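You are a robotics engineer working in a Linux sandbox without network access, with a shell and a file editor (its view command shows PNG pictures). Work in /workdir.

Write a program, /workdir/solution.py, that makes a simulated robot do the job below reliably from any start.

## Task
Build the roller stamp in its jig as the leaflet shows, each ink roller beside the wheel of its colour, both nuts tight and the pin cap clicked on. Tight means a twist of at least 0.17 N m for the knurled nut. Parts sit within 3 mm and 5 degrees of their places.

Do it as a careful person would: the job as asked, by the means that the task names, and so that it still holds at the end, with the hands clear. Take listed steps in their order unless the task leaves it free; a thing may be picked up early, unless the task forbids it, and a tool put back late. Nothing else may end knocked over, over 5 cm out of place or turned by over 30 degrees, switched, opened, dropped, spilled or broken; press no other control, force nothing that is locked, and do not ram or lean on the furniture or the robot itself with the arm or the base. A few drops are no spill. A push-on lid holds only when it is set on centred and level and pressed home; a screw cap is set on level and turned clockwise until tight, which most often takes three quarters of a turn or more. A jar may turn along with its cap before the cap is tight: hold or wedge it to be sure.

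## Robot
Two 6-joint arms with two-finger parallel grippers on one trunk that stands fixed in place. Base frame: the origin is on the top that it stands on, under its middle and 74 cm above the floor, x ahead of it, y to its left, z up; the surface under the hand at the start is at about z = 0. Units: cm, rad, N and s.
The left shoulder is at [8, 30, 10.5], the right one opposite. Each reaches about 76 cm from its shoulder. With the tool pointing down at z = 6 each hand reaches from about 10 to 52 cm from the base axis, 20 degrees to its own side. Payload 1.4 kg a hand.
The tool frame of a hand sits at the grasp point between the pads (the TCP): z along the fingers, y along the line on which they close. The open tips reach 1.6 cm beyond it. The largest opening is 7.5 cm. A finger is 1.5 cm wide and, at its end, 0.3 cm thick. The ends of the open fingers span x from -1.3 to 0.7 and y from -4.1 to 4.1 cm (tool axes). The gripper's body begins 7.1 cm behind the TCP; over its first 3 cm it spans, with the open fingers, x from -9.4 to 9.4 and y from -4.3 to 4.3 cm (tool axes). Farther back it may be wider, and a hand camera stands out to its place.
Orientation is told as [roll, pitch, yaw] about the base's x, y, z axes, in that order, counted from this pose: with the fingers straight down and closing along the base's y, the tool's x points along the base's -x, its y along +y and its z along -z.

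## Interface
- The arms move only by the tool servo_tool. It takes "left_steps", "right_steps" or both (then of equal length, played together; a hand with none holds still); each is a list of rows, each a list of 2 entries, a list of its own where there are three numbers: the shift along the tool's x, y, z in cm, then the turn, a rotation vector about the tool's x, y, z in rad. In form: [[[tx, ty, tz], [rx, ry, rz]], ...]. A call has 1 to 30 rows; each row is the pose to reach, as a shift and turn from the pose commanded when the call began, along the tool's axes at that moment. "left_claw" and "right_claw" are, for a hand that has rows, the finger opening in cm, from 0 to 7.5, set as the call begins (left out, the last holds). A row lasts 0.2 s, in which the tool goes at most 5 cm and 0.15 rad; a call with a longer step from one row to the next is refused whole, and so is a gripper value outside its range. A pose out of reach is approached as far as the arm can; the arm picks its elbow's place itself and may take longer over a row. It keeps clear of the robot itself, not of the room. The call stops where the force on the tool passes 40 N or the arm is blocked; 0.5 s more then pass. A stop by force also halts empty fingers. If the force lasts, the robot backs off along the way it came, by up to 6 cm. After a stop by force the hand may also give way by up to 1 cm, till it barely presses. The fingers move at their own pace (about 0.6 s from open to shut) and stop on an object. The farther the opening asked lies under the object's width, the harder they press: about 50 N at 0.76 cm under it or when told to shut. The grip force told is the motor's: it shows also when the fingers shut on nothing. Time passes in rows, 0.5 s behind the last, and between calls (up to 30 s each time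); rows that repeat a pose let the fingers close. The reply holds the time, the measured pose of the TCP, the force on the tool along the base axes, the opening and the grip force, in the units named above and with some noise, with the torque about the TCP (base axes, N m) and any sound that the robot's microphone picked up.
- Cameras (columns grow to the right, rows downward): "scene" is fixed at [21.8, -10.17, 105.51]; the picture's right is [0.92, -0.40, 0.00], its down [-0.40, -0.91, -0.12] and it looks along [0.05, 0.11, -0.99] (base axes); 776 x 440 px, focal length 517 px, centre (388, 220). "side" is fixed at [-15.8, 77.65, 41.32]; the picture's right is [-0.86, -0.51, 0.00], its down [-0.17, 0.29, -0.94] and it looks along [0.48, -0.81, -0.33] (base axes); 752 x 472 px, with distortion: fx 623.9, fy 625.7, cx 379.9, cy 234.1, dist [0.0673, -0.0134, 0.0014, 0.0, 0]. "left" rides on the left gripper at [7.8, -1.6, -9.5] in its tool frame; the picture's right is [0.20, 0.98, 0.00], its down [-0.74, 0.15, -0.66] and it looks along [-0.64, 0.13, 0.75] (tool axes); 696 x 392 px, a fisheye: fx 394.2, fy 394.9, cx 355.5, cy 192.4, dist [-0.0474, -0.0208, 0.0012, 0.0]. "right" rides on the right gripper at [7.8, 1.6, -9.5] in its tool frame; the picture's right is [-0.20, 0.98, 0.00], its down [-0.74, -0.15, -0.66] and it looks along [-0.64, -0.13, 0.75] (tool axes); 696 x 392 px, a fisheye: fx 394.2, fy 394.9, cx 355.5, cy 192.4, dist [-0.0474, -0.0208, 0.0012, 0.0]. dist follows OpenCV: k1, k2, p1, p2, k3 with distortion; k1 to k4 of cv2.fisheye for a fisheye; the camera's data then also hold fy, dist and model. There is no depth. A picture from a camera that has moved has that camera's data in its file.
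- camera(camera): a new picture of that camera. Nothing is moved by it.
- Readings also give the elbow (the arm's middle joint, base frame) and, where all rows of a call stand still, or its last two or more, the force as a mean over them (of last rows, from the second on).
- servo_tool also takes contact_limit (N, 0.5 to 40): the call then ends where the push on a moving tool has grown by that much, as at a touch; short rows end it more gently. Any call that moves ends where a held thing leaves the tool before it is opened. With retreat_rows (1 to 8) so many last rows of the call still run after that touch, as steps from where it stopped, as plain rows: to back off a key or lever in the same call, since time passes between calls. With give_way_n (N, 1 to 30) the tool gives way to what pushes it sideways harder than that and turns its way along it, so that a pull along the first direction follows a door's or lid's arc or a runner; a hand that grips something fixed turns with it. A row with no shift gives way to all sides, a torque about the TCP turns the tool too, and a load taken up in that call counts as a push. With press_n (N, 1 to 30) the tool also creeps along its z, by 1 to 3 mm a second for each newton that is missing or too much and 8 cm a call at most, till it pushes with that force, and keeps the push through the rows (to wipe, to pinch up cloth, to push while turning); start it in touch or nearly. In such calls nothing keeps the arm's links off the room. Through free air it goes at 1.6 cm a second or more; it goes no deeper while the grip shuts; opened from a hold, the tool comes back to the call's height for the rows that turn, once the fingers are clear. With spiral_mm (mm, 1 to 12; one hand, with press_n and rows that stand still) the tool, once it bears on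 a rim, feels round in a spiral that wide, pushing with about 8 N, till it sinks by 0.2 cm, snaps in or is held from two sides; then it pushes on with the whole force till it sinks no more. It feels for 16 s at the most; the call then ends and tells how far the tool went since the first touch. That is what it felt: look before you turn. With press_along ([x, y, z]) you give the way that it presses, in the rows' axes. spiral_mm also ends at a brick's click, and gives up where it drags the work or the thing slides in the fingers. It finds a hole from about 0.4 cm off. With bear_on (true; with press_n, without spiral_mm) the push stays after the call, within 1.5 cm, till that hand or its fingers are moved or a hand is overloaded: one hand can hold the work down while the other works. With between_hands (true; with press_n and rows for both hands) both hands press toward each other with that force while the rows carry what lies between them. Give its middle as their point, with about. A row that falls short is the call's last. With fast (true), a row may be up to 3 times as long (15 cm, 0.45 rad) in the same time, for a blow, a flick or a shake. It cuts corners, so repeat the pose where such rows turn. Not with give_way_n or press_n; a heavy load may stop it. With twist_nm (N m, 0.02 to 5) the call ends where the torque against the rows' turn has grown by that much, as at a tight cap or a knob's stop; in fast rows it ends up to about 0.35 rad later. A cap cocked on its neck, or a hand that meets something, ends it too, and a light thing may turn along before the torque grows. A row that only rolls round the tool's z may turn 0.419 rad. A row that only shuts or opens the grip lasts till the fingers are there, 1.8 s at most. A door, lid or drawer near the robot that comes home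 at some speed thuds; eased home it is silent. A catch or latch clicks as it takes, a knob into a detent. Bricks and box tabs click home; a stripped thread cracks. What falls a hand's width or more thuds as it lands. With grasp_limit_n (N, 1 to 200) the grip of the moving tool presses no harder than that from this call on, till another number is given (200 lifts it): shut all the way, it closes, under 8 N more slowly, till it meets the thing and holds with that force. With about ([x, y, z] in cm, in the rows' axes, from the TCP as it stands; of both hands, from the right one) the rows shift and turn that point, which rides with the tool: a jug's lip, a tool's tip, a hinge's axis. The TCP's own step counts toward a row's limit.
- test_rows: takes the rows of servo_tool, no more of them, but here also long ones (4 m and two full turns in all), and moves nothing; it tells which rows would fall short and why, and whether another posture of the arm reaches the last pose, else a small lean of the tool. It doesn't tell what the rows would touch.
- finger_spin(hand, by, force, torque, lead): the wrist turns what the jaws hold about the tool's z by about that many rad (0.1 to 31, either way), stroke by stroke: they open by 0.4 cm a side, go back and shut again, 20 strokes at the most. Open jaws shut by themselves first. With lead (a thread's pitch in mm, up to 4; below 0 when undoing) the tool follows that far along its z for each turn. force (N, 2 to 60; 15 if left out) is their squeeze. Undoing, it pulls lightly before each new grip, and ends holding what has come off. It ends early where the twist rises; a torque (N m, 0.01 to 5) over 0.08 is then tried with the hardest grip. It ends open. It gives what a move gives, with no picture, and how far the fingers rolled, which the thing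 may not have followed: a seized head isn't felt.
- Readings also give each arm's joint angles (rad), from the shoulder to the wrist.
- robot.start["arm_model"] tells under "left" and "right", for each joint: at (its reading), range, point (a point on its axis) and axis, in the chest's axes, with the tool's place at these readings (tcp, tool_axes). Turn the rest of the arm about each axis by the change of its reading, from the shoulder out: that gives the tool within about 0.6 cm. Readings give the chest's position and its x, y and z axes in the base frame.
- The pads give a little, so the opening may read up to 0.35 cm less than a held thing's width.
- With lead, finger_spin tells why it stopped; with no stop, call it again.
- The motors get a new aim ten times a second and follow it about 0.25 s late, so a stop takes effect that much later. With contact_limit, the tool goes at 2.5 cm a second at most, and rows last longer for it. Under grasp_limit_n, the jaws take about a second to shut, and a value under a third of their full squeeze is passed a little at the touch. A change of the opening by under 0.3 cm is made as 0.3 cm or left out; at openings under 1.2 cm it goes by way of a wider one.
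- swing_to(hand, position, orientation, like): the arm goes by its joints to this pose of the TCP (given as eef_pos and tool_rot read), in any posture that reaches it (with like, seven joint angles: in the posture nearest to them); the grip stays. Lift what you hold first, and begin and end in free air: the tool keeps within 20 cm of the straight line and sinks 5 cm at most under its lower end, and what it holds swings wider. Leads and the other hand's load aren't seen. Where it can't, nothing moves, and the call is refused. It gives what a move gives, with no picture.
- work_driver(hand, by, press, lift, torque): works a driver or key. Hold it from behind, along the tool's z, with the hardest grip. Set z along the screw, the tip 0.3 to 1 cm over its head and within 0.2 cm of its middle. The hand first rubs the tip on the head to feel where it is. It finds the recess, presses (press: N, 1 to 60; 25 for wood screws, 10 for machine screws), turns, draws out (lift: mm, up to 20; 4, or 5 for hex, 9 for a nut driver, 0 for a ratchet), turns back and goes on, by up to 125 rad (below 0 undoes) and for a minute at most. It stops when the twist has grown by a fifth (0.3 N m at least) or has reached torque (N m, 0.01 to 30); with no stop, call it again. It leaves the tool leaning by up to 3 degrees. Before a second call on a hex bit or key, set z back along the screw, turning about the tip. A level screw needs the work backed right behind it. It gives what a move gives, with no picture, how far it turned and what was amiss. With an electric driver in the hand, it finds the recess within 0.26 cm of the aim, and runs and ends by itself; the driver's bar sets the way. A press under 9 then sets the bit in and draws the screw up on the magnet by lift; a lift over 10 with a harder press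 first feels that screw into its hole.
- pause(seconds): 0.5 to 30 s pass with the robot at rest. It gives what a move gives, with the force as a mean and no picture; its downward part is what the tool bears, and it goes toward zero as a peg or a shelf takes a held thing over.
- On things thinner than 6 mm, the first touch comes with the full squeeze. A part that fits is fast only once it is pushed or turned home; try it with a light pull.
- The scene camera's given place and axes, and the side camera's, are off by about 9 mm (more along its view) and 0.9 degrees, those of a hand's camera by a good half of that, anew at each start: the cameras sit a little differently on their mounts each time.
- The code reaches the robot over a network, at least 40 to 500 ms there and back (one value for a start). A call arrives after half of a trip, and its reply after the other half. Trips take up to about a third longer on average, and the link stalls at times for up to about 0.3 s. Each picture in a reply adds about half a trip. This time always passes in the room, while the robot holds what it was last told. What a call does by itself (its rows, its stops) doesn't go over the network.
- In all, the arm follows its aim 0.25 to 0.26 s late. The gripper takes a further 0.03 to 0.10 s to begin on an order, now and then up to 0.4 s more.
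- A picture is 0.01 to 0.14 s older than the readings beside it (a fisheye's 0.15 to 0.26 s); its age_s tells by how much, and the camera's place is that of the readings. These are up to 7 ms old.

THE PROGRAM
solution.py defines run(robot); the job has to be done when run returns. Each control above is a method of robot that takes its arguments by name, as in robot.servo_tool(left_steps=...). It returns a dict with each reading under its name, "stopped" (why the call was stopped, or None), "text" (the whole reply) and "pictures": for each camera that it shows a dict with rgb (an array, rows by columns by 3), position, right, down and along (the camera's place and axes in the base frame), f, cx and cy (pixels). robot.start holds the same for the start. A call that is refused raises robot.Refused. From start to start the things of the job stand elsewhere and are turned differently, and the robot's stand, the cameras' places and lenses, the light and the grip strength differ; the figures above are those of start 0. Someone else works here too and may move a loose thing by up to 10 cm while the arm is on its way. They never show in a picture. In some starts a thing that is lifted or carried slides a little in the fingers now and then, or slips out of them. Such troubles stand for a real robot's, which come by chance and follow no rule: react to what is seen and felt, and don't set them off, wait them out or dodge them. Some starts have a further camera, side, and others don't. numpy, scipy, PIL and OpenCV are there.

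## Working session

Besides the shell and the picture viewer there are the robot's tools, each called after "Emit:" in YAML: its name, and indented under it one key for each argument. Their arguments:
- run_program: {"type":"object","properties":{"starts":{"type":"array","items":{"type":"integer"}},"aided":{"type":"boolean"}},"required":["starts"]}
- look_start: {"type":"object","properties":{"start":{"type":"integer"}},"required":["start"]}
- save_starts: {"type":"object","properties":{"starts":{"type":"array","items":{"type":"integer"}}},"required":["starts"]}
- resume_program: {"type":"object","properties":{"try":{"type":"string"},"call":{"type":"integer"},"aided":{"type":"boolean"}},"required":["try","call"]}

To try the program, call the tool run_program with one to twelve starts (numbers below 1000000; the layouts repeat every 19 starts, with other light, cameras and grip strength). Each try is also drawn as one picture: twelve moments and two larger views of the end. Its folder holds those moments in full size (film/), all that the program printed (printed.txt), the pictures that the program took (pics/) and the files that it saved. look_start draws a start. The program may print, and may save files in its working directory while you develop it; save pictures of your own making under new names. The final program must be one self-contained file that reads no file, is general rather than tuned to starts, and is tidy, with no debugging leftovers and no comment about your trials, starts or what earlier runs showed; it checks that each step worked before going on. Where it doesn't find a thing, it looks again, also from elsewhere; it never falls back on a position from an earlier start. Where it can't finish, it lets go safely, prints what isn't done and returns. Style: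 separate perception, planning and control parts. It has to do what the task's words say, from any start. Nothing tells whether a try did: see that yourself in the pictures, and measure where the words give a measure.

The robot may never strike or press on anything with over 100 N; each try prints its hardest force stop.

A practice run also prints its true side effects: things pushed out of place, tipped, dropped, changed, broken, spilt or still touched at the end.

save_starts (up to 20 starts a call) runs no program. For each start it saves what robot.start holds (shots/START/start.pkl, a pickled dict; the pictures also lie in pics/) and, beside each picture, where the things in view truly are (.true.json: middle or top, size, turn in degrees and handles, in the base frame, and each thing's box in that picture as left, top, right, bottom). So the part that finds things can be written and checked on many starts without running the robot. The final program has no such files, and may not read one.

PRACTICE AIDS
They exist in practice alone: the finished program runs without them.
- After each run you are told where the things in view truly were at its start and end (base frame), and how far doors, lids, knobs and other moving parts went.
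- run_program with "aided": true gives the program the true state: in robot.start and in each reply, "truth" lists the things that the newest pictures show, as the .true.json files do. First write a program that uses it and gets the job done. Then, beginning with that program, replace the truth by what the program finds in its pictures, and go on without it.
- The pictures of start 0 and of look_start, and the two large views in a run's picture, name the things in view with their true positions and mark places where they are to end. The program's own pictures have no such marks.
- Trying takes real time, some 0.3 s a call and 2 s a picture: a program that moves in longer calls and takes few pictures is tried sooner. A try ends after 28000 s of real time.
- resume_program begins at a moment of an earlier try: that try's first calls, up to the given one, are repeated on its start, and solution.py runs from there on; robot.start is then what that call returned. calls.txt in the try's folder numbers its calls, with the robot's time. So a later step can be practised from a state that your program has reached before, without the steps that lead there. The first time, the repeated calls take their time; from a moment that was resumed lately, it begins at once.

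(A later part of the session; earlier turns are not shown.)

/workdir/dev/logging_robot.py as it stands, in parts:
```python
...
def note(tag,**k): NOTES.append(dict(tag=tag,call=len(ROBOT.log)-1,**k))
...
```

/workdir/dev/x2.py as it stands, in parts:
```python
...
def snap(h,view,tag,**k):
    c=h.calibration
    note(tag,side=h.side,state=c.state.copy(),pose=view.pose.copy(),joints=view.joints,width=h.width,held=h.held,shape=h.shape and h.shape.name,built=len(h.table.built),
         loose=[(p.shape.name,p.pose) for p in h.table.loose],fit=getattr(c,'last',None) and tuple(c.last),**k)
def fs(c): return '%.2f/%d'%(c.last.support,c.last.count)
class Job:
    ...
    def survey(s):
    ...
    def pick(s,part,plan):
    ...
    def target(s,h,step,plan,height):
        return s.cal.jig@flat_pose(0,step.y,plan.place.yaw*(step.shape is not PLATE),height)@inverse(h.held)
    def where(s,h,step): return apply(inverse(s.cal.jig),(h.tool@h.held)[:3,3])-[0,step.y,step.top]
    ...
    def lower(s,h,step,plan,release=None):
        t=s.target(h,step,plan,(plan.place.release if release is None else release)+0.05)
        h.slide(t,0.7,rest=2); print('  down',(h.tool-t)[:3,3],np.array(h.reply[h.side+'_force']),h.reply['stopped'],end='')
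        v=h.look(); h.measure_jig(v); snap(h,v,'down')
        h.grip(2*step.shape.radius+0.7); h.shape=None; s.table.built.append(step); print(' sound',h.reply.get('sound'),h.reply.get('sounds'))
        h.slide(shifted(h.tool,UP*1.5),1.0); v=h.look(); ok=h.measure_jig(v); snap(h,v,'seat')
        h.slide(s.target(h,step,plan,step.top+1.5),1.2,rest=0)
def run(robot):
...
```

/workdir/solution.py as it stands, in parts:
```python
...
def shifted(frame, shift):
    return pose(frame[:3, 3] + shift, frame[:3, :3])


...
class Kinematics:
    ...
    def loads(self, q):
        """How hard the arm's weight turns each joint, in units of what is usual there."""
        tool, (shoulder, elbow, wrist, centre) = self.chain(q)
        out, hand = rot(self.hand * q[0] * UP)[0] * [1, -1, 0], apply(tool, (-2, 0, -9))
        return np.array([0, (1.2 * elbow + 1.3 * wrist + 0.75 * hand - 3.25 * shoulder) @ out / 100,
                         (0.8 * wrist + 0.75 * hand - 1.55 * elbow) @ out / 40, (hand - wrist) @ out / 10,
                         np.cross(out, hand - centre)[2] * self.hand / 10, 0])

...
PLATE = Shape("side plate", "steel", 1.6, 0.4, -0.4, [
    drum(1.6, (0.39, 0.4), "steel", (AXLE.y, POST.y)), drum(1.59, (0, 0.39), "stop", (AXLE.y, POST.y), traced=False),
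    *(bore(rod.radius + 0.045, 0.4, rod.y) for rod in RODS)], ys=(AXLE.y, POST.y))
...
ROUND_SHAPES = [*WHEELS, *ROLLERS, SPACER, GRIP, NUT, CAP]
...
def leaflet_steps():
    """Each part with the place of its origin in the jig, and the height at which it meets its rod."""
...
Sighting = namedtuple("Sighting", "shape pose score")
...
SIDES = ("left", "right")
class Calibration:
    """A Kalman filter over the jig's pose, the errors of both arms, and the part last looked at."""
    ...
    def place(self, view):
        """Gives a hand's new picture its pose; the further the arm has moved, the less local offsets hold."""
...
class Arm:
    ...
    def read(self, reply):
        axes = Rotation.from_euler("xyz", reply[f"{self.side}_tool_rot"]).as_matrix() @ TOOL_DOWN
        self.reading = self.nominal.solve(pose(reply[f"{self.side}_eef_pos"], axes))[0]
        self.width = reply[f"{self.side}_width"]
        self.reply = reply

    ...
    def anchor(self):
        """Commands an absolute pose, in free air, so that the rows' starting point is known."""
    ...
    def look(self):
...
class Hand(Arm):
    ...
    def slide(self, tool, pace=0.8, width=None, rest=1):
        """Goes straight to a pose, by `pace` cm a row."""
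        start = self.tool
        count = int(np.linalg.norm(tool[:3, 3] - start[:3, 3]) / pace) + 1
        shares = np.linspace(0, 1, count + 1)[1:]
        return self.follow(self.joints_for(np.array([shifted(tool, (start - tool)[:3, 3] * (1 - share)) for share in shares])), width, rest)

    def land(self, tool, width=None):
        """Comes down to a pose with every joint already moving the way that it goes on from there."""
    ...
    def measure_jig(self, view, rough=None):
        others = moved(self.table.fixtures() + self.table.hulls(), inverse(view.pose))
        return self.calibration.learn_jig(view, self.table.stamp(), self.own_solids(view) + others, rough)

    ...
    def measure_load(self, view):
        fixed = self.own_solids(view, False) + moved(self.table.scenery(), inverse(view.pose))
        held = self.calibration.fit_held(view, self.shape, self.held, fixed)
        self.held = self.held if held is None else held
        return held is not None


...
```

```bash
cd /workdir && cat src/50_planning.py src/60_control.py src/65_hand.py
```

```text
# ======================================================================================
# Planning: where the hand has room, how to hold each part, and how to get there
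# ======================================================================================

TIP = np.array([0.12, 0.0, FINGER[0][0]])
TILTS = (0.0, 0.1, 0.2, 0.32, 0.45, 0.6)
YAWS = np.linspace(-np.pi, np.pi, 36, endpoint=False)


@lru_cache(maxsize=None)
def hand_spheres(side, width):
    """Middles and radii of spheres that fill the gripper and its camera, in the tool's axes."""
    sections, spheres = np.array(FINGER).T, []
    for z in (1.45, 1.1, 0.6, 0.0, -0.7, -1.4, -2.2, -3.1, -4.1, -5.2):
        front, back, inner, outer = (np.interp(-z, -sections[0], values) for values in sections[1:])
        radius = (outer - inner) / 2
        spheres += [(x, sign * (width / 2 + inner + radius), z, radius)
                    for x in np.linspace(back + radius, front - radius, 4 if z > 0.5 else 6) for sign in (-1, 1)]
    spheres += [(x, y, -7.5, 1.3) for x in np.linspace(-8.1, -0.5, 5) for y in np.linspace(-3.3, 3.3, 5)]
    camera = camera_mount(side)[:3, 3]
    spheres += [(*(camera + [0.5, 0, -0.5]), 2.3)] + [(x, camera[1] * x / 8, -11.2, 1.2) for x in (0.0, 2.0, 4.0)]
    return np.array(spheres + [(-4.4, 0, z, 3.3) for z in (-11.0, -14.5)])


def load_spheres(shape, held):
    """Spheres round a part that sits in the tool's axes at `held`."""
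    middles = [(0, y, z) for y in ((-6.2, -3.1, 0, 3.1, 6.2) if shape is PLATE else (0,))
               for z in np.arange(0.3, shape.height, 1.5)]
    radius = min(shape.radius, 0.8)
    ring = (shape.radius - radius) * rot(YAWS[::6, None] * UP)[:, 0]
    return np.array([(*point, radius) for middle in middles for point in apply(held, ring + middle)])


def clearance(kinematics, joints, spheres, obstacles, floor=True, enough=3.0):
    """For each row of joint angles, the least gap between the arm and the obstacles."""
    tool, chain = kinematics.chain(joints)
    links = np.linspace(chain[:, 1], chain[:, 2], 5, axis=1)
    points = np.concatenate([spheres[:, :3] @ tool[:, :3, :3].transpose(0, 2, 1) + tool[:, None, :3, 3],
                             links, chain[:, 3:]], 1)
    radii = np.broadcast_to(np.r_[spheres[:, 3], np.full(6, 4.8)], points.shape[:2])
    gaps = np.minimum(points[..., 2] - radii, enough) if floor else np.full(radii.shape, enough)
    low, high = points - (radii + enough)[..., None], points + (radii + enough)[..., None]
    for solid in obstacles:
        least, most = solid.corners.min(0), solid.corners.max(0)
        rows = np.flatnonzero(np.all((low.min(1) < most) & (high.max(1) > least), axis=-1))
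        row, column = np.nonzero(np.all((low[rows] < most) & (high[rows] > least), axis=-1))
        near = rows[row], column
        gaps[near] = np.minimum(gaps[near], solid.distance(points[near]) - radii[near])
    return gaps.min(1)


def hold(shape, tilt, yaw):
    """The tool's pose on a part, in the part's frame; `tilt` points the fingers away from the camera."""
    axes = rot(UP * yaw) @ rot([0, -tilt, 0]) @ TOOL_DOWN
    return pose(UP * (shape.pinch + 0.6 * np.sin(tilt)) - axes @ TIP, axes)


def hold_yaws(shape):
    return np.array([-np.pi / 2, np.pi / 2]) if shape is PLATE else YAWS


def column(frame, rises):
    """A pose at several heights."""
    return np.array([shifted(frame, UP * rise) for rise in rises])


def column_room(kinematics, tools, rises, spheres, obstacles):
    """For each tool pose and rise: the joints' room to their limits, and the gap to the obstacles."""
    joints, room = (a.reshape(len(tools), len(rises), -1) for a in
                    kinematics.solve(np.concatenate([column(tool, rises) for tool in tools])))
    gaps = np.zeros(room.shape[:2])
    reached = room[..., 0] > 0
    if reached.any():
        gaps[reached] = clearance(kinematics, joints[reached], spheres, obstacles, floor=False, enough=2.0)
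    return room[..., 0], gaps


def tightness(room, gap):
    """A cost that grows as a joint nears its limit or the hand nears something; inf if it's too near."""
    return np.where((room > 0.035) & (gap > 0.1), (0.06 / np.maximum(room, 0.01)) ** 2 + (0.5 / np.maximum(gap, 0.01)) ** 2, np.inf)


Pick = namedtuple("Pick", "cost yaw opening")
Place = namedtuple("Place", "cost yaw release")
Plan = namedtuple("Plan", "cost side tilt pick place")


def plan_picks(kinematics, side, tilt, part, obstacles):
    """The ways to take a part off the table, or to set it down there."""
    shape, yaws = part.shape, hold_yaws(part.shape)
    tools = np.array([part.pose @ hold(shape, tilt, yaw) for yaw in yaws])
    rises = np.r_[0.0, 0.7, 1.5, np.linspace(2.5, shape.height - shape.pinch + 3.5, 3)]
    eyes = (tools @ camera_mount(side))[:, :3, 3] + UP * 2.0
    middle = part.pose[:3, 3] + UP * shape.height
    _, depth = nearest_solid(moved(obstacles, pose(-middle)), unit(eyes - middle))
    hidden = 4.0 * (depth < np.linalg.norm(eyes - middle, axis=1))
    picks = []
    for margin, extra in ((0.8, 0.0), (0.35, 2.0)):
        opening = 2 * (shape.radius + margin)
        room, gaps = column_room(kinematics, tools, rises, hand_spheres(side, opening), obstacles)
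        costs = tightness(room.min(1), gaps.min(1)) + hidden + extra
        picks += [Pick(cost, yaw, opening) for cost, yaw in zip(costs, yaws) if np.isfinite(cost)]
    return sorted(picks)


def plan_places(kinematics, side, tilt, step, jig, obstacles):
    """The ways to lead a part down its rod, each with the height at which the hand has to let go."""
    shape, yaws = step.shape, hold_yaws(step.shape)
    tools = np.array([jig @ pose((0, step.y, 0)) @ hold(shape, tilt, yaw) for yaw in yaws])
    heights = np.r_[step.top + 1.5, np.linspace(step.top, step.seat, int((step.top - step.seat) / 0.7) + 2)]
    above = [solid for solid in obstacles if solid.corners[:, 2].max() > step.seat + shape.pinch + 0.05]
    room, gaps = column_room(kinematics, tools, heights, hand_spheres(side, 2 * shape.radius + 0.3), above)
    room, gaps = np.minimum.accumulate(room, 1), np.minimum.accumulate(gaps, 1)
    costs = tightness(room, gaps) + 0.3 * (heights - step.seat) + np.maximum(heights - step.seat - 4.0, 0) * 3
    costs[:, heights > max(step.top - 1.3, step.seat + 0.01)] = np.inf
    return sorted(Place(cost.min(), yaw, heights[cost.argmin()]) for cost, yaw in zip(costs, yaws) if np.isfinite(cost.min()))


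def route(kinematics, start, goal, spheres, obstacles):
    """Rows of joint angles from start to goal: the shortest of some arches that keeps clear."""
    lifts = np.array([[0, 0, 0, 0, 0, 0], [0, -0.12, -0.03, 0, 0, 0], [0, -0.3, 0.05, -0.05, 0, 0], [0, -0.6, 0.3, -0.15, 0, 0]])
    ends = clearance(kinematics, np.array([start, goal]), spheres, obstacles)
    options = []
    for up, down in product(lifts, lifts):
        corners = [start, *np.clip([start + up, goal + down], *(kinematics.limits + [0.05, -0.05]).T), goal]
        path = np.vstack([np.linspace(a, b, int(np.abs(b - a).max() / 0.03) + 2)[1:] for a, b in zip(corners, corners[1:])])
        along = np.cumsum(np.linalg.norm(np.diff(kinematics.forward(np.vstack([start, path]))[:, :3, 3], axis=0), axis=1))
        wanted = np.minimum(np.minimum(ends[0] + 0.2 * along, ends[1] + 0.2 * (along[-1] - along)) - 0.3, 2.5)
        lack = max(0.0, (wanted - clearance(kinematics, path, spheres, obstacles)).max())
        options.append((200 * lack + along[-1], len(options), corners))
        if not lack and len(options) == 1:
            break
    corners = min(options)[2]
    return np.vstack([np.linspace(a, b, int(np.abs(b - a).max() / 0.08) + 2)[1:]
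                      for a, b in zip(corners, corners[1:]) if np.abs(b - a).max() > 1e-6] or [goal])
# ======================================================================================
# Control: one arm
# ======================================================================================

class Arm:
    """Leads an arm along paths of true joint angles, with its friction and play allowed for."""

    FRICTION = np.array([8.0, 9.0, 20.0, 20.5, 17.5, 18.0]) / 1000
    DROOP = np.array([0.0, -3.5, -2.5, 0.0, 0.0, 0.0]) / 1000
    PLAY = np.array([3.0, 1.2, 0.0, 1.0, 1.0, 3.3]) / 1000

    def __init__(self, robot, side, calibration):
        self.robot, self.side, self.calibration = robot, side, calibration
        self.nominal = calibration.nominal[side]
        self.way = np.zeros(6)
        self.read(robot.start)
        self.command = self.reading.copy()
        self.lost = True

    def read(self, reply):
        axes = Rotation.from_euler("xyz", reply[f"{self.side}_tool_rot"]).as_matrix() @ TOOL_DOWN
        self.reading = self.nominal.solve(pose(reply[f"{self.side}_eef_pos"], axes))[0]
        self.width = reply[f"{self.side}_width"]
        self.reply = reply

    @property
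    def kinematics(self):
        return self.calibration.kinematics(self.side)

    @property
    def joints(self):
        return self.reading - self.PLAY * self.way + self.calibration.offsets(self.side, self.reading)

    @property
    def tool(self):
        return self.kinematics.forward(self.joints)

    def aim(self, joints, way):
        """The command that brings the joints to these angles, moving the given way."""
        friction = self.FRICTION + np.eye(6)[1] * 0.0226 * abs(self.nominal.loads(joints)[1] + 0.03)
        reading = joints - self.calibration.offsets(self.side, joints - self.joints + self.reading)
        return np.clip(reading + way * (friction + self.PLAY) + self.DROOP, *self.nominal.limits.T)

    def follow(self, path, width=None, rest=1):
        """Goes through rows of joint angles; a joint that turns round is first wound up for it."""
        commands, last, way = [], self.joints, self.way
        for joints in path:
            turned = np.where(np.abs(joints - last) > 0.0012, np.sign(joints - last), way)
            if not commands and (turned != way).any():
                commands.append(np.where(turned != way, self.aim(last, turned), self.command))
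            way, last = turned, np.where(np.abs(joints - last) > 0.0012, joints, last)
            commands.append(self.aim(joints, way))
        self.way = way
        return self.send(commands + commands[-1:] * rest, width)

    def send(self, commands, width=None, **options):
        """Sends joint commands as rows of tool poses; tells whether they ran to their end."""
        rows, last = [], self.command
        for command in commands:
            step = pose_step(self.nominal.forward(last), self.nominal.forward(command))
            count = int(max(np.linalg.norm(step[:3]) / 4.5, np.linalg.norm(step[3:]) / 0.135)) + 1
            rows += list(np.linspace(last, command, count + 1)[1:])
            last = command
        for first in range(0, len(rows), 30):
            origin = self.nominal.forward(self.command)
            steps = [pose_step(origin, self.nominal.forward(row)).reshape(2, 3).tolist() for row in rows[first:first + 30]]
            claw = {} if width is None else {f"{self.side}_claw": float(np.clip(width, 0, 7.5))}
            self.read(self.robot.servo_tool(**{f"{self.side}_steps": steps}, **claw, **options))
            self.command = rows[first:first + 30][-1]
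            if self.reply["stopped"]:
                self.command, self.lost = self.reading.copy(), True
                return False
        return True

    def anchor(self):
        """Commands an absolute pose, in free air, so that the rows' starting point is known."""
        self.command = np.clip(self.command, *(self.nominal.limits + [0.02, -0.02]).T)
        target = self.nominal.forward(self.command)
        angles = Rotation.from_matrix(target[:3, :3] @ TOOL_DOWN).as_euler("xyz")
        self.read(self.robot.swing_to(hand=self.side, position=target[:3, 3].tolist(), orientation=angles.tolist(),
                                      like=np.insert(self.command, 2, 0.0).tolist()))
        self.lost = False

    def grip(self, width, **options):
        self.send([self.command], width, **options)

    def look(self):
        view = View(self.robot.camera(camera=self.side)["pictures"][self.side])
        told = self.nominal.solve(view.camera.told @ inverse(camera_mount(self.side)))[0]
        view.side, view.width, view.joints = self.side, self.width, told - self.PLAY * self.way
        self.reading = told
        self.calibration.place(view)
        return view
class Hand(Arm):
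    """An arm that knows the table: it travels round things, lands exactly and measures what it sees."""

    PARKED = np.array([-1.0, -0.6, 2.0, 1.3, np.pi / 2, 0.0])

    def __init__(self, robot, side, table):
        super().__init__(robot, side, table.calibration)
        self.table = table
        self.shape = self.held = None

    def joints_for(self, tool):
        return self.kinematics.solve(tool)[0]

    def travel(self, joints, width=None):
        spheres = hand_spheres(self.side, round(max(self.width, width or 0.0), 1))
        if self.shape:
            spheres = np.vstack([spheres, load_spheres(self.shape, self.held)])
        return self.follow(route(self.kinematics, self.joints, joints, spheres, self.table.obstacles()), width, rest=0)

    def park(self, swing=0.0):
        joints = self.PARKED + swing * np.eye(6)[0]
        if np.abs(self.joints - joints).max() > 0.1:
            self.travel(joints)

    def slide(self, tool, pace=0.8, width=None, rest=1):
        """Goes straight to a pose, by `pace` cm a row."""
        start = self.tool
        count = int(np.linalg.norm(tool[:3, 3] - start[:3, 3]) / pace) + 1
        shares = np.linspace(0, 1, count + 1)[1:]
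        return self.follow(self.joints_for(np.array([shifted(tool, (start - tool)[:3, 3] * (1 - share)) for share in shares])), width, rest)

    def land(self, tool, width=None):
        """Comes down to a pose with every joint already moving the way that it goes on from there."""
        joints = self.joints_for(tool)
        onward = joints - self.joints_for(shifted(tool, UP * 0.8))
        way = np.where(np.abs(onward) > 0.002, np.sign(onward), 1.0)
        start = joints - way * np.maximum(np.abs(onward), 0.012)
        if np.abs(start - self.joints).max() > 0.06:
            self.travel(start, width)
        else:
            self.follow([start], width, rest=0)
        self.follow(np.linspace(start, joints, 3)[1:])
        self.command = self.command + 0.6 * np.clip(self.joints - joints, -0.01, 0.01)

    def own_solids(self, view, load=True):
        """The fingers, and what they hold, in the camera's axes."""
        solids = finger_solids(self.width) + (moved(self.shape.solids, self.held) if self.shape and load else [])
        return moved(solids, inverse(self.calibration.mount(self.side)), False)

    def measure_jig(self, view, rough=None):
        others = moved(self.table.fixtures() + self.table.hulls(), inverse(view.pose))
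        return self.calibration.learn_jig(view, self.table.stamp(), self.own_solids(view) + others, rough)

    def measure_part(self, view, part):
        """The part as it shows in the picture, which may be elsewhere than expected; None if it doesn't."""
        around = self.table.scenery(part) + moved(self.own_solids(view), view.pose)
        seen = [part] if part.shape is PLATE else find_round_parts(view, [part.shape], around)
        if not seen:
            return None
        nearest = min(seen, key=lambda other: apart(other.pose, part.pose))
        exact = self.calibration.learn_part(view, nearest, moved(around, inverse(view.pose)))
        return None if exact is None else nearest._replace(pose=exact)

    def measure_load(self, view):
        fixed = self.own_solids(view, False) + moved(self.table.scenery(), inverse(view.pose))
        held = self.calibration.fit_held(view, self.shape, self.held, fixed)
        self.held = self.held if held is None else held
        return held is not None
```

```bash
cd /workdir && cat dev/x2.py dev/logging_robot.py dev/show.py dev/test_plan.py dev/test_find.py build.py dev/load.py dev/util.py dev/viz.py
```

```text
np.set_printoptions(precision=2,suppress=True,linewidth=200)
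def snap(h,view,tag,**k):
    c=h.calibration
    note(tag,side=h.side,state=c.state.copy(),pose=view.pose.copy(),joints=view.joints,width=h.width,held=h.held,shape=h.shape and h.shape.name,built=len(h.table.built),
         loose=[(p.shape.name,p.pose) for p in h.table.loose],fit=getattr(c,'last',None) and tuple(c.last),**k)
def fs(c): return '%.2f/%d'%(c.last.support,c.last.count)
class Job:
    def __init__(s,robot):
        s.robot=robot; s.cal=Calibration(robot.start); s.table=Table(s.cal)
        s.hands={d:Hand(robot,d,s.table) for d in SIDES}
    def survey(s):
        T=s.table
        for h in s.hands.values():
            q=h.joints+[0,-0.35,0,0,0,0]; p=h.PARKED.copy(); p[0]=q[0]
            h.follow(np.vstack([np.linspace(h.joints,q,5)[1:],np.linspace(q,p,8)[1:],np.linspace(p,h.PARKED,10)[1:]])); h.anchor()
            v=h.look(); print('mount',s.cal.learn_mount(v),fs(s.cal))
        v=View(s.robot.camera(camera='scene')['pictures']['scene'])
        jig=find_jig(v); s.cal.state[:3]=*jig[:2,3],heading(jig)
        T.leaflet=flat_pose(jig[0,3]+16,jig[1,3]+4)
        plate=Sighting(PLATE,flat_pose(jig[0,3]+10,jig[1,3]+4,0,PLATE_REST),1); T.bars=flat_pose(*plate.pose[:2,3])
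        T.loose=[plate]; T.loose+=find_round_parts(v,ROUND_SHAPES,T.scenery())
        print([(p.shape.name[:5],*map(int,p.pose[:2,3]),round(p.score,2)) for p in T.loose if p.shape in (NUT,CAP,SPACER)])
        for h in s.hands.values():
            first=True
            for back,turn in ((10,0),(8,0.8),(8,-0.8),(4,0)):
                to=s.cal.jig[:3,3]-h.kinematics.base; yaw=np.arctan2(to[1],to[0])+turn
                for tilt in (0.1,0.2,0.3,0.45):
                    t=shifted(pose(s.cal.jig[:3,3])@flat_pose(0,0,yaw)@pose((-back,0,17),rot([0,-tilt,0])@TOOL_DOWN),[0,0,0]); q,room=h.kinematics.solve(t)
                    if room>0.08: break
                else: continue
                h.land(t); v=h.look(); rough=find_jig(v) if first else None
                if first and rough is not None and abs(wrap(heading(rough)-s.cal.state[2]))>1.6: rough=rough@flat_pose(0,0,np.pi)
                old=s.cal.jig; ok=h.measure_jig(v,rough); first=first and not ok
                d=(s.cal.jig-old)[:3,3]; T.loose=[p._replace(pose=shifted(p.pose,d)) for p in T.loose]; T.leaflet=shifted(T.leaflet,d); T.bars=shifted(T.bars,d)
                print('jig',h.side,ok,fs(s.cal),s.cal.state[:3]); snap(h,v,'jig')
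            h.park()
    def plan(s,step,part,sides=SIDES,tilts=TILTS,tc=4.0):
        ob=s.table.obstacles(part); plans=[]
        for d in sides:
            for tilt in tilts:
                pk=plan_picks(s.cal.kinematics(d),d,tilt,part,ob); pc=pk and plan_places(s.cal.kinematics(d),d,tilt,step,s.cal.jig,ob)
                if pc and part.shape is PLATE:
                    pairs=[(a.cost+b.cost,a,b) for a in pk for b in pc if a.yaw==b.yaw]; pk,pc=([min(pairs)[1]],[min(pairs)[2]]) if pairs else ([],[])
                if pc: plans.append(Plan(pk[0].cost+pc[0].cost+tc*tilt,d,tilt,pk[0],pc[0]))
        return min(plans)
    def use(s,side):
        for d,h in s.hands.items():
            if d!=side: h.park()
        return s.hands[side]
    def pick(s,part,plan):
        h=s.use(plan.side); T=s.table; sh=part.shape; grasp=hold(sh,plan.tilt,plan.pick.yaw); top=max(sh.height-sh.pinch,1.6)
        for rise in (top+3.0,top+0.6):
            h.land(shifted(part.pose@grasp,UP*rise),plan.pick.opening)
            if h.lost: h.anchor()
            v=h.look(); new=h.measure_part(v,part); snap(h,v,'part',name=sh.name,found=new and new.pose)
            if new is None: print('  not seen',sh.name,fs(s.cal)); continue
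            print('  see',(new.pose-part.pose)[:2,3],fs(s.cal),end='')
            T.loose=[new if p is part else p for p in T.loose]; part=new
        tool=part.pose@grasp
        if apart(tool,h.tool)>0.08: h.land(shifted(tool,UP*rise))
        h.slide(tool); err=(h.tool-tool)[:3,3]
        if err[2]>0.12: h.follow([h.joints_for(shifted(tool,UP*(err[2]+0.1)))])
        h.grip(0.0); h.shape,h.held=sh,inverse(h.tool)@part.pose@flat_pose(0,0,plan.pick.yaw*(sh is not PLATE)); T.loose=[p for p in T.loose if p is not part]
        h.held[1,3]=0; w=h.width; h.slide(shifted(h.tool,UP*3.0),1.0)
        v=h.look(); snap(h,v,'held0'); ok=h.measure_load(v); print('\n  err',err,'width',w,h.width,h.reply[h.side+'_grip_force'],'held',ok,fs(s.cal),s.cal.last.x); snap(h,v,'held')
        return h
    def target(s,h,step,plan,height):
        return s.cal.jig@flat_pose(0,step.y,plan.place.yaw*(step.shape is not PLATE),height)@inverse(h.held)
    def where(s,h,step): return apply(inverse(s.cal.jig),(h.tool@h.held)[:3,3])-[0,step.y,step.top]
    def insert(s,h,step,plan,off=(0,0),spiral=True):
        off=np.r_[off,0]; aim=lambda z:shifted(s.target(h,step,plan,z),off)
        h.land(aim(step.top+1.2)); v=h.look(); a=h.measure_load(v); x=s.cal.last.x; f=fs(s.cal); w=s.where(h,step); b=h.measure_jig(v); snap(h,v,'hover')
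        print('  hover held',a,f,x[:5],'jig',b,fs(s.cal),s.where(h,step)-w)
        for k in range(3):
            h.land(aim(step.top+0.4))
            if np.linalg.norm((s.where(h,step)-off)[:2])<0.05: break
        w=s.where(h,step); h.slide(aim(max(step.top-1.2,step.seat-0.3)),0.3,rest=2); w2=s.where(h,step)
        print('  off',off[:2],'landed',k,w,'->',w2,np.array(h.reply[h.side+'_force']),h.reply['stopped'])
        v=h.look(); h.measure_jig(v); snap(h,v,'in',where=w2)
        if w2[2]>-0.6 and spiral:
            r=s.robot.servo_tool(**{h.side+'_steps':[[[0,0,0],[0,0,0]]]*2},press_n=5,spiral_mm=5,press_along=(h.tool[:3,:3].T@-UP).tolist())
            h.read(r); print('  spiral',s.where(h,step),r['stopped'],r['text'][:300]); h.command=h.reading.copy(); h.lost=True
            v=h.look(); snap(h,v,'spiral')
        return s.where(h,step)[2]<-0.6
    def lower(s,h,step,plan,release=None):
        t=s.target(h,step,plan,(plan.place.release if release is None else release)+0.05)
        h.slide(t,0.7,rest=2); print('  down',(h.tool-t)[:3,3],np.array(h.reply[h.side+'_force']),h.reply['stopped'],end='')
        v=h.look(); h.measure_jig(v); snap(h,v,'down')
        h.grip(2*step.shape.radius+0.7); h.shape=None; s.table.built.append(step); print(' sound',h.reply.get('sound'),h.reply.get('sounds'))
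        h.slide(shifted(h.tool,UP*1.5),1.0); v=h.look(); ok=h.measure_jig(v); snap(h,v,'seat')
        h.slide(s.target(h,step,plan,step.top+1.5),1.2,rest=0)
def run(robot):
    job=Job(robot); job.survey()
    for k,step in enumerate(leaflet_steps()[:14]):
        part=max((p for p in job.table.loose if p.shape is step.shape),key=lambda p:p.score)
        plan=job.plan(step,part); print(step.shape.name,plan.side,plan.tilt,'%.2f %.2f %.1f'%(plan.pick.yaw,plan.place.yaw,plan.place.release),'t',job.hands['left'].reply['clock'])
        h=job.pick(part,plan)
        off=[(0,0),(0,0),(0.1,0),(0,0.1),(0.15,0),(0,0.15),(0.2,0),(0,0.25),(0.35,0),(0,0),(0,0),(0.1,0),(0,0.2),(0,0)][k]
        if not job.insert(h,step,plan,off) and not job.insert(h,step,plan): print('blocked'); return
        job.lower(h,step,plan)
import pickle, time
class Logged:
    def __init__(s,robot): s._r=robot; s.Refused=robot.Refused; s.start=robot.start; s.log=[('start',{},s._slim(robot.start))]
    def _slim(s,r):
        r=dict(r); r['pictures']={c:{k:v for k,v in p.items() if k!='rgb'} for c,p in (r.get('pictures') or {}).items()}; return r
    def __getattr__(s,name):
        def call(**a):
            try: r=getattr(s._r,name)(**a)
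            except s.Refused as e: s.log.append((name,a,{'refused':str(e)})); raise
            s.log.append((name,a,s._slim(r))); return r
        return call
NOTES=[]
def note(tag,**k): NOTES.append(dict(tag=tag,call=len(ROBOT.log)-1,**k))
_run=run
def run(robot):
    global ROBOT
    ROBOT=Logged(robot)
    try: _run(ROBOT)
    finally: pickle.dump((ROBOT.log,NOTES),open('log.pkl','wb'))
exec(open('/workdir/dev/load.py').read()); exec(open('/workdir/dev/viz.py').read())
def loadrun(d):
    d=glob.glob(f'/workdir/runs/{d}*')[0] if not d.startswith('/') else d
    L,N=pickle.load(open(d+'/log.pkl','rb')); return d,L,N
def picture(d,L,call,cam=None):
    P=L[call][2]['pictures']; cam=cam or list(P)[0]; p=dict(P[cam]); k=sum(l[0]=='camera' for l in L[:call]); f=[x for x in sorted(glob.glob(d+'/pics/*.png'),key=lambda x:int(x.split('/')[-1].split('_')[0])) if '/000_' not in x][k] if call else f'{d}/pics/000_{cam}.png'; assert f.endswith(cam+'.png'); p['rgb']=cv2.imread(f)[:,:,::-1].copy(); return p
BY={h.name:h for h in ROUND_SHAPES+[PLATE]}
def restore(d,L,n):
    """view, calibration and table as they were at a note"""
    cal=Calibration(L[0][2]); cal.state=n['state'].copy(); T=Table(cal); T.built=leaflet_steps()[:n['built']]
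    T.loose=[Sighting(BY[a],b,1) for a,b in n['loose']]
    v=View(picture(d,L,n['call'])); v.side,v.width,v.joints,v.pose=n['side'],n['width'],n['joints'],n['pose']
    return v,cal,T
def drawn(d,L,n,scale=1,crop=None):
    v,cal,T=restore(d,L,n); S=moved(finger_solids(v.width,True),inverse(cal.mount(v.side)))+moved(T.stamp(),inverse(v.pose)@cal.jig)
    if n['shape']: S+=moved(BY[n['shape']].solids,inverse(cal.mount(v.side))@n['held'])
    if n.get('found') is not None: S+=moved(BY[n['name']].solids,inverse(v.pose)@n['found'])
    im=overlay(v,S,scale,crop=crop); im=np.ascontiguousarray(im); cv2.putText(im,f"{n['call']} {n['tag']}",(5,18),0,0.6,(255,0,255),2); return im
if __name__=='__main__':
    d,L,N=loadrun(sys.argv[1]); sel=sys.argv[2].split(','); mode=sys.argv[3] if len(sys.argv)>3 else 'full'
    ns={n['call']:n for n in N if 'state' in n and (n['tag'] in sel or str(n['call']) in sel)}
    if mode=='full': sheet([drawn(d,L,n) for n in ns.values()],'/tmp/a.png',2)
    else:
        h=int(mode); sheet([drawn(d,L,n,180/h,((350,170),h)) for n in ns.values()],'/tmp/a.png',4)
exec(open('/workdir/dev/load.py').read()); import time
def name(t): return t['name'].replace(' picture','').replace(' ink','').replace(' ring','').replace('wooden ','')
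def world(n):
    s=shot(n); tr=truth(n); v=View(s['pictures']['scene']); pl=np.array([t['centre'] for t in tr if t['name']=='side plate'][0])
    cal=Calibration(s); cal.state[:2]=pl[:2]-[10,4]; T=Table(cal)
    T.leaflet=flat_pose(pl[0]+5.5,pl[1]); T.bars=flat_pose(*pl[:2]); by={h.name:h for h in ROUND_SHAPES+[PLATE]}
    T.loose=[Sighting(by[name(t)],flat_pose(*t['centre'][:2],0,PLATE_REST if 'plate' in t['name'] else 0),1) for t in tr]
    j=find_jig(v); sh=np.r_[cal.state[:2]-j[:2,3],0]
    for h,c in ((NUT,2),(CAP,1)): T.loose+=[p._replace(pose=shifted(p.pose,sh)) for p in find_round_parts(v,[NUT,SPACER,CAP],moved(T.JIG,j)+T.STAND+[T.LEAFLET.moved(shifted(T.leaflet,-sh))]) if p.shape is h][:c]
    return cal,T
if __name__=='__main__':
  for n in map(int,sys.argv[1:]):
    cal,T=world(n); print('layout',n,cal.state[:2])
    for st in leaflet_steps():
        t0=time.time(); parts=[p for p in T.loose if p.shape is st.shape]
        if not parts: print('  no',st.shape.name); T.built.append(st); continue
        p=parts[0]; ob=T.obstacles(p); line=''
        for d in SIDES:
            line+=' | '+d[0]
            for tilt in TILTS:
                pk=plan_picks(cal.kinematics(d),d,tilt,p,ob); pc=plan_places(cal.kinematics(d),d,tilt,st,cal.jig,ob)
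                line+=' %4s/%-9s'%('%.1f'%pk[0].cost if pk else '-', '%.1f,%.1f'%(pc[0].cost,pc[0].release-st.seat) if pc else '-')
        print('%-9s'%st.shape.name[:9],'%3.0f %3.0f'%tuple(p.pose[:2,3]),line,'%.1f'%(time.time()-t0))
        T.loose=[q for q in T.loose if q is not p]; T.built.append(st)
exec(open('/workdir/dev/load.py').read()); import time
def name(t): return t['name'].replace(' picture','').replace(' ink','').replace(' ring','').replace('wooden ','')
ims=[]
for n in map(int,sys.argv[1:]):
    t0=time.time(); v=View(shot(n)['pictures']['scene']); tr=truth(n); pl=np.array([t['centre'] for t in tr if t['name']=='side plate'][0])
    jig=find_jig(v)
    if jig is None: print(n,'no jig'); continue
    sh=np.r_[pl[:2]-[10,4]-jig[:2,3],0]; lf=find_leaflet(v,jig); t1=time.time()
    around=moved(jig_solids(),jig)+[leaflet_solid().moved(lf)]+stand_solids()
    p=find_plate(v,around); t2=time.time()
    if p: around+=moved(PLATE.solids,p.pose)
    S=find_round_parts(v,ROUND_SHAPES,around)
    out=[];good=[]
    for s in S:
        d=[np.linalg.norm(s.pose[:2,3]+sh[:2]-t['centre'][:2]) for t in tr if name(t)==s.shape.name]
        if d and min(d)<1.5: good.append((s.shape.name,round(s.score,2),round(min(d),1)))
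        else: out.append('%s(%.0f,%.0f)%.0f'%(s.shape.name[:5],*s.pose[:2,3],100*s.score))
    miss=[name(t) for t in tr if 'plate' not in t['name'] and not any(s.shape.name==name(t) and np.linalg.norm(s.pose[:2,3]+sh[:2]-t['centre'][:2])<1.5 for s in S)]
    print(n,'jig',sh[:2].round(1),round(heading(jig),3),'leaf',(lf[:2,3]-jig[:2,3]).round(1),round(heading(lf),2),'plate',p and (p.pose[:2,3]+sh[:2]-pl[:2]).round(1),p and round(heading(p.pose),2),'worst',*min(good,key=lambda g:g[1])[:2],max(g[2] for g in good),'MISS',miss,*out)
    im=v.rgb.astype(np.uint8)
    cv2.polylines(im,[v.pixels(apply(lf,leaflet_solid().corners[[0,1,3,2]])).astype(np.int32)],True,(255,0,0),2)
    ims.append(im)
sheet(ims,'/tmp/a.png',5,0.42)
import glob,sys
files=sorted(glob.glob('/workdir/src/*.py'))+sys.argv[1:]
open('/workdir/solution.py','w').write('\n\n\n'.join(open(f).read().strip('\n') for f in files)+'\n')
import glob,sys
sys.path.insert(0,'/workdir/dev')
from util import *
for _f in sorted(glob.glob('/workdir/src/*.py')): exec(compile(open(_f).read(),_f,'exec'))
np.set_printoptions(precision=3,suppress=True,linewidth=200)
def truth(n):
    seen={}
    for f in glob.glob(f'/workdir/shots/{n%19}/pics/*.true.json'):
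        for t in json.load(open(f))['things']: seen[(t['name'],tuple(t['centre']))]=t
    return list(seen.values())
def shot(n): return pickle.load(open(f'/workdir/shots/{n}/start.pkl','rb'))
import pickle, cv2, numpy as np, glob, json
def loadlog(d):
    L=pickle.load(open(d+'/log.pkl','rb'))
    for r in L:
        for c,p in r['pictures'].items():
            p['rgb']=cv2.imdecode(p['rgb'],1)[:,:,::-1].copy()
    return L
def sheet(ims,name,cols=2,scale=1.0,rot=False,interp=cv2.INTER_CUBIC):
    ims=[np.ascontiguousarray(i[::-1,::-1]) if rot else i for i in ims]
    ims=[cv2.resize(i,None,fx=scale,fy=scale,interpolation=interp) for i in ims]
    h=max(i.shape[0] for i in ims); w=max(i.shape[1] for i in ims)
    rows=(len(ims)+cols-1)//cols
    out=np.zeros((rows*h,cols*w,3),np.uint8)
    for k,i in enumerate(ims):
        if i.ndim==2: i=np.dstack([i]*3)
        out[k//cols*h:k//cols*h+i.shape[0],k%cols*w:k%cols*w+i.shape[1]]=i
    cv2.imwrite(name,out[:,:,::-1])
def overlay(view,solids,scale=2,spacing=2.5,crop=None,reach=2.5):
    e=visible_edges(view.camera,solids,spacing); im=cv2.resize(view.rgb.astype(np.uint8),None,fx=scale,fy=scale,interpolation=cv2.INTER_CUBIC)
    if len(e.points):
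        f,seen=find_edges(view,e,reach)
        for p,a,s in zip(e.pixels,f,seen):
            c=(0,255,0) if s and abs(a)<0.9 else (255,160,0) if s else (255,0,0)
            u=np.round((p+0.5)*scale-0.5).astype(int); im[u[1]:u[1]+1+(scale>3),u[0]:u[0]+1+(scale>3)]=c
    if crop is not None:
        c,h=crop; x0=int(np.clip(c[0]-h,0,view.rgb.shape[1]-2*h)); y0=int(np.clip(c[1]-h,0,view.rgb.shape[0]-2*h)); im=im[int(y0*scale):int((y0+2*h)*scale),int(x0*scale):int((x0+2*h)*scale)]
    return im
```

View /workdir/start0/pics/000_scene.png

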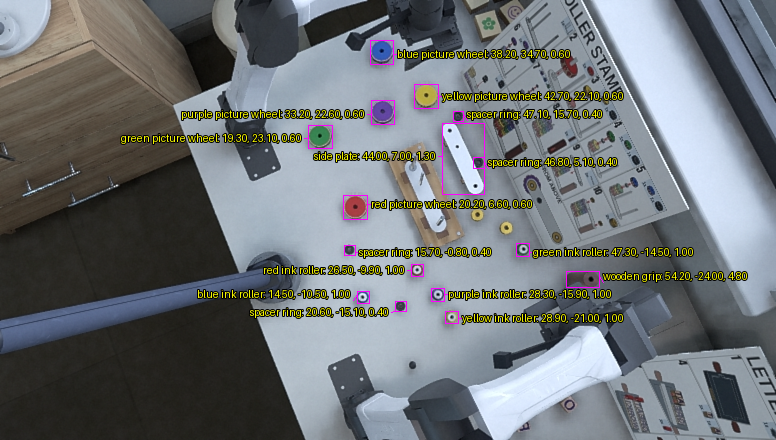

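```bash
cd /workdir && python3 - <<'E'
s=open('dev/x2.py').read()
a=s.index("    def insert(s"); b=s.index("    def lower(s")
s=s[:a]+'''    def hover(s,h,step,plan,off=(0,0)):
        off=np.r_[off,0]; aim=lambda z:shifted(s.target(h,step,plan,z),off)
        h.land(aim(step.top+1.2))
        if h.lost: h.anchor(); h.land(aim(step.top+1.2))
        v=h.look(); a=h.measure_load(v); x=s.cal.last.x; f=fs(s.cal); w=s.where(h,step); b=h.measure_jig(v); snap(h,v,'hover')
        print('  hov',int(a),f,int(b),fs(s.cal),s.where(h,step)-w,end='')
        for k in range(3):
            h.land(aim(step.top+0.4))
            if np.linalg.norm((s.where(h,step)-off)[:2])<0.07: break
        print(' k',k,s.where(h,step),end='')
        return aim
    def insert(s,h,step,plan,off=(0,0)):
        aim=s.hover(h,step,plan,off); h.slide(aim(max(step.top-1.2,step.seat-0.1)),0.3,rest=2); w2=s.where(h,step)
        print('->',w2,h.reply['stopped'] or '',end='')
        v=h.look(); h.measure_jig(v); snap(h,v,'in',where=w2)
        if w2[2]<-0.6: return True
        h.slide(aim(step.top+1.5)); h.lost=True; print(' BLOCKED'); return False
'''+s[b:s.index("def run(robot)")]
s=s.replace("print('  down',(h.tool-t)[:3,3],np.array(h.reply[h.side+'_force']),h.reply['stopped'],end='')","print(' down',(h.tool-t)[:3,3],h.reply['stopped'] or '',end='')")
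s=s.replace("print(' sound',h.reply.get('sound'),h.reply.get('sounds'))","print(' ',{k:v for k,v in h.reply.items() if 'sound' in k or 'hear' in k})")
s=s.replace("print('\\n  err',err,'width',w,h.width,h.reply[h.side+'_grip_force'],'held',ok,fs(s.cal),s.cal.last.x)","print(' err',err,'w',h.width,int(ok),fs(s.cal))")
s=s.replace("print('  see',(new.pose-part.pose)[:2,3],fs(s.cal),end='')","print(' ',fs(s.cal),end='')")
s=s.replace("print('jig',h.side,ok,fs(s.cal),s.cal.state[:3]);","print('jig',int(ok),fs(s.cal),end=' ');")
s+='''    def save(s,tag):
        T=s.table; c=s.cal
        note('check',name=tag,data=dict(start=s.start,state=c.state.copy(),spread=c.spread.copy(),posture=dict(c.posture),leaflet=T.leaflet,bars=T.bars,built=len(T.built),
            loose=[(p.shape.name,p.pose,p.score) for p in T.loose],hands={d:dict(way=h.way.copy(),command=h.command.copy(),reading=h.reading.copy(),lost=h.lost,held=h.held,shape=h.shape and h.shape.name) for d,h in s.hands.items()}))
    def load(s,D):
        T=s.table; c=s.cal; by={h.name:h for h in ROUND_SHAPES+[PLATE]}
        c.state,c.spread,c.posture,T.leaflet,T.bars=D['state'],D['spread'],D['posture'],D['leaflet'],D['bars']; T.built=leaflet_steps()[:D['built']]
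        T.loose=[Sighting(by[a],b,e) for a,b,e in D['loose']]
        for d,h in s.hands.items(): h.__dict__.update(D['hands'][d]); h.shape=h.shape and by[h.shape]
    def step(s,k,high=False):
        step=leaflet_steps()[k]; s.save(k)
        part=max((p for p in s.table.loose if p.shape is step.shape),key=lambda p:p.score)
        plan=s.plan(step,part); print(k,step.shape.name,plan.side[0],plan.tilt,'%.2f %.2f %.1f'%(plan.pick.yaw,plan.place.yaw,plan.place.release-step.seat),'t',int(s.hands['left'].reply['clock']),end='')
        h=s.pick(part,plan)
        if not any(s.insert(h,step,plan,off) for off in ((0,0),(0,0),(0.12,0),(-0.12,0),(0,0.12),(0,-0.12))): return False
        s.lower(h,step,plan,step.top-1.5 if high else None); return True
'''
s=s.replace("s.robot=robot; s.cal=Calibration(robot.start)","s.robot=robot; s.start=RESUME['start'] if RESUME else robot.log[0][2]; s.cal=Calibration(s.start)")
s=s.replace("for d in SIDES}\n    def survey","for d in SIDES}\n        if RESUME: s.load(RESUME)\n    def survey")
s="RESUME=None\n"+s
open('dev/x3.py','w').write(s)
open('dev/r3.py','w').write('''def run(robot):
    job=Job(robot); job.survey(); print()
    for k in range(16):
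        if not job.step(k): print('blocked'); return
    job.save(16)
''')
open('dev/mkresume.py','w').write('''import sys,glob,pickle,base64
d=glob.glob(f'/workdir/runs/{sys.argv[1]}*')[0]; L,N=pickle.load(open(d+'/log.pkl','rb'))
n=[n for n in N if n['tag']=='check' and str(n['name'])==sys.argv[2]][-1]
open('/workdir/dev/resume_data.py','w').write('import pickle,base64\\nRESUME=pickle.loads(base64.b64decode(%r))\\n'%base64.b64encode(pickle.dumps(n['data'])).decode())
print(d,'call',n['call'],L[n['call']][0],L[n['call']][2].get('clock'))
''')
E
python3 build.py dev/x3.py dev/r3.py dev/logging_robot.py && python3 -c "import ast;ast.parse(open('solution.py').read())" && head -5 runs/009*/calls.txt && timeout 550 python3 dev/test_plan.py 1 | cut -c1-230 | tail -12
```

```text
1 5.1 s servo_tool
2 6.1 s swing_to
3 6.4 s camera
4 11.8 s servo_tool
5 12.8 s swing_to
spacer     40 -10  | l    -/1.1,0.0      -/0.8,0.0      -/0.5,0.0    0.8/0.5,0.0    0.1/0.5,0.0    0.3/0.5,0.0   | r  0.1/-          0.1/-          0.1/-          0.1/-          0.1/0.5,0.0    0.1/0.5,0.0   1.0
purple wh  19  26  | l  0.1/0.8,0.0    0.1/0.5,0.0    0.1/0.2,0.0    0.1/0.1,0.0    0.1/0.1,0.0    0.1/0.1,0.0   | r    -/-            -/-            -/-            -/-            -/0.1,0.0    0.1/0.1,0.0   0.7
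red rolle  21  -9  | l  0.1/-          0.1/22.4,9.5   0.1/2.8,4.1    0.1/11.3,6.1   0.1/14.3,7.4   0.1/15.8,8.1  | r  0.1/-          0.1/-          0.1/-          0.1/14.6,7.4   0.1/8.5,5.4    0.1/1.6,2.7   2.1
yellow ro  37 -28  | l    -/-            -/16.1,7.5     -/2.0,2.1      -/4.8,4.1      -/7.8,5.5      -/9.6,6.2   | r  0.1/-          0.1/-          0.1/-          0.1/8.2,5.5    0.1/3.7,3.4    0.1/1.0,0.7   1.2
green rol  39 -16  | l    -/-            -/19.9,5.1     -/1.4,0.0      -/2.2,3.8      -/2.9,3.8    0.1/3.8,4.5   | r  0.1/-          0.1/-          0.1/-          0.1/3.2,3.8    0.1/1.8,3.8    0.1/0.7,0.0   1.1
blue roll  36 -20  | l    -/-            -/16.0,3.2     -/1.2,0.0      -/1.4,2.6      -/1.4,3.2    0.1/1.4,3.2   | r  0.1/-          0.1/-          0.1/-          0.1/1.9,3.2    0.1/1.2,2.6    0.1/0.6,0.0   0.9
purple ro  33 -12  | l    -/-            -/15.5,1.3     -/0.8,0.0    0.1/0.8,0.6    0.1/0.8,1.3    0.1/0.8,1.3   | r  0.1/-          0.1/-          0.1/-          0.1/1.3,1.3    0.1/0.6,0.6    0.1/0.4,0.0   1.1
grip       28  -0  | l  0.8/-          0.7/-          0.1/-          0.1/-          0.1/0.3,0.0    0.1/0.2,0.0   | r  0.6/-          0.4/-          0.1/-          0.1/-          0.1/0.2,0.0    0.1/0.2,0.0   1.4
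side plat  44   7  | l  0.9/-          0.6/-          0.6/0.4,0.0    0.6/0.2,0.0    0.5/0.2,0.0    0.5/0.3,0.0   | r    -/-            -/-            -/-            -/0.3,0.0    0.8/0.2,0.0    0.5/0.1,0.0   0.1
nut        46  -4  | l    -/1.1,0.0      -/0.7,0.0      -/0.4,0.0      -/0.3,0.0    0.2/0.3,0.0    0.1/0.3,0.0   | r  0.4/-          2.7/-          0.3/-          0.1/-          0.1/0.3,0.0    0.1/0.3,0.0   0.8
nut        47 -12  | l    -/-            -/-            -/-            -/0.3,0.0      -/0.3,0.0    0.7/0.3,0.0   | r  0.8/-          1.2/-          1.4/0.4,0.0    0.1/0.3,0.0    0.1/0.3,0.0    0.1/0.3,0.0   0.7
pin cap    25 -21  | l    -/4.0,0.0      -/3.2,0.0      -/1.0,0.0      -/0.9,0.0    0.1/0.8,0.0    0.1/0.8,0.0   | r  0.1/-          0.1/-          0.1/-          0.1/1.0,0.0    0.1/0.8,0.0    0.1/0.8,0.0   0.7
```

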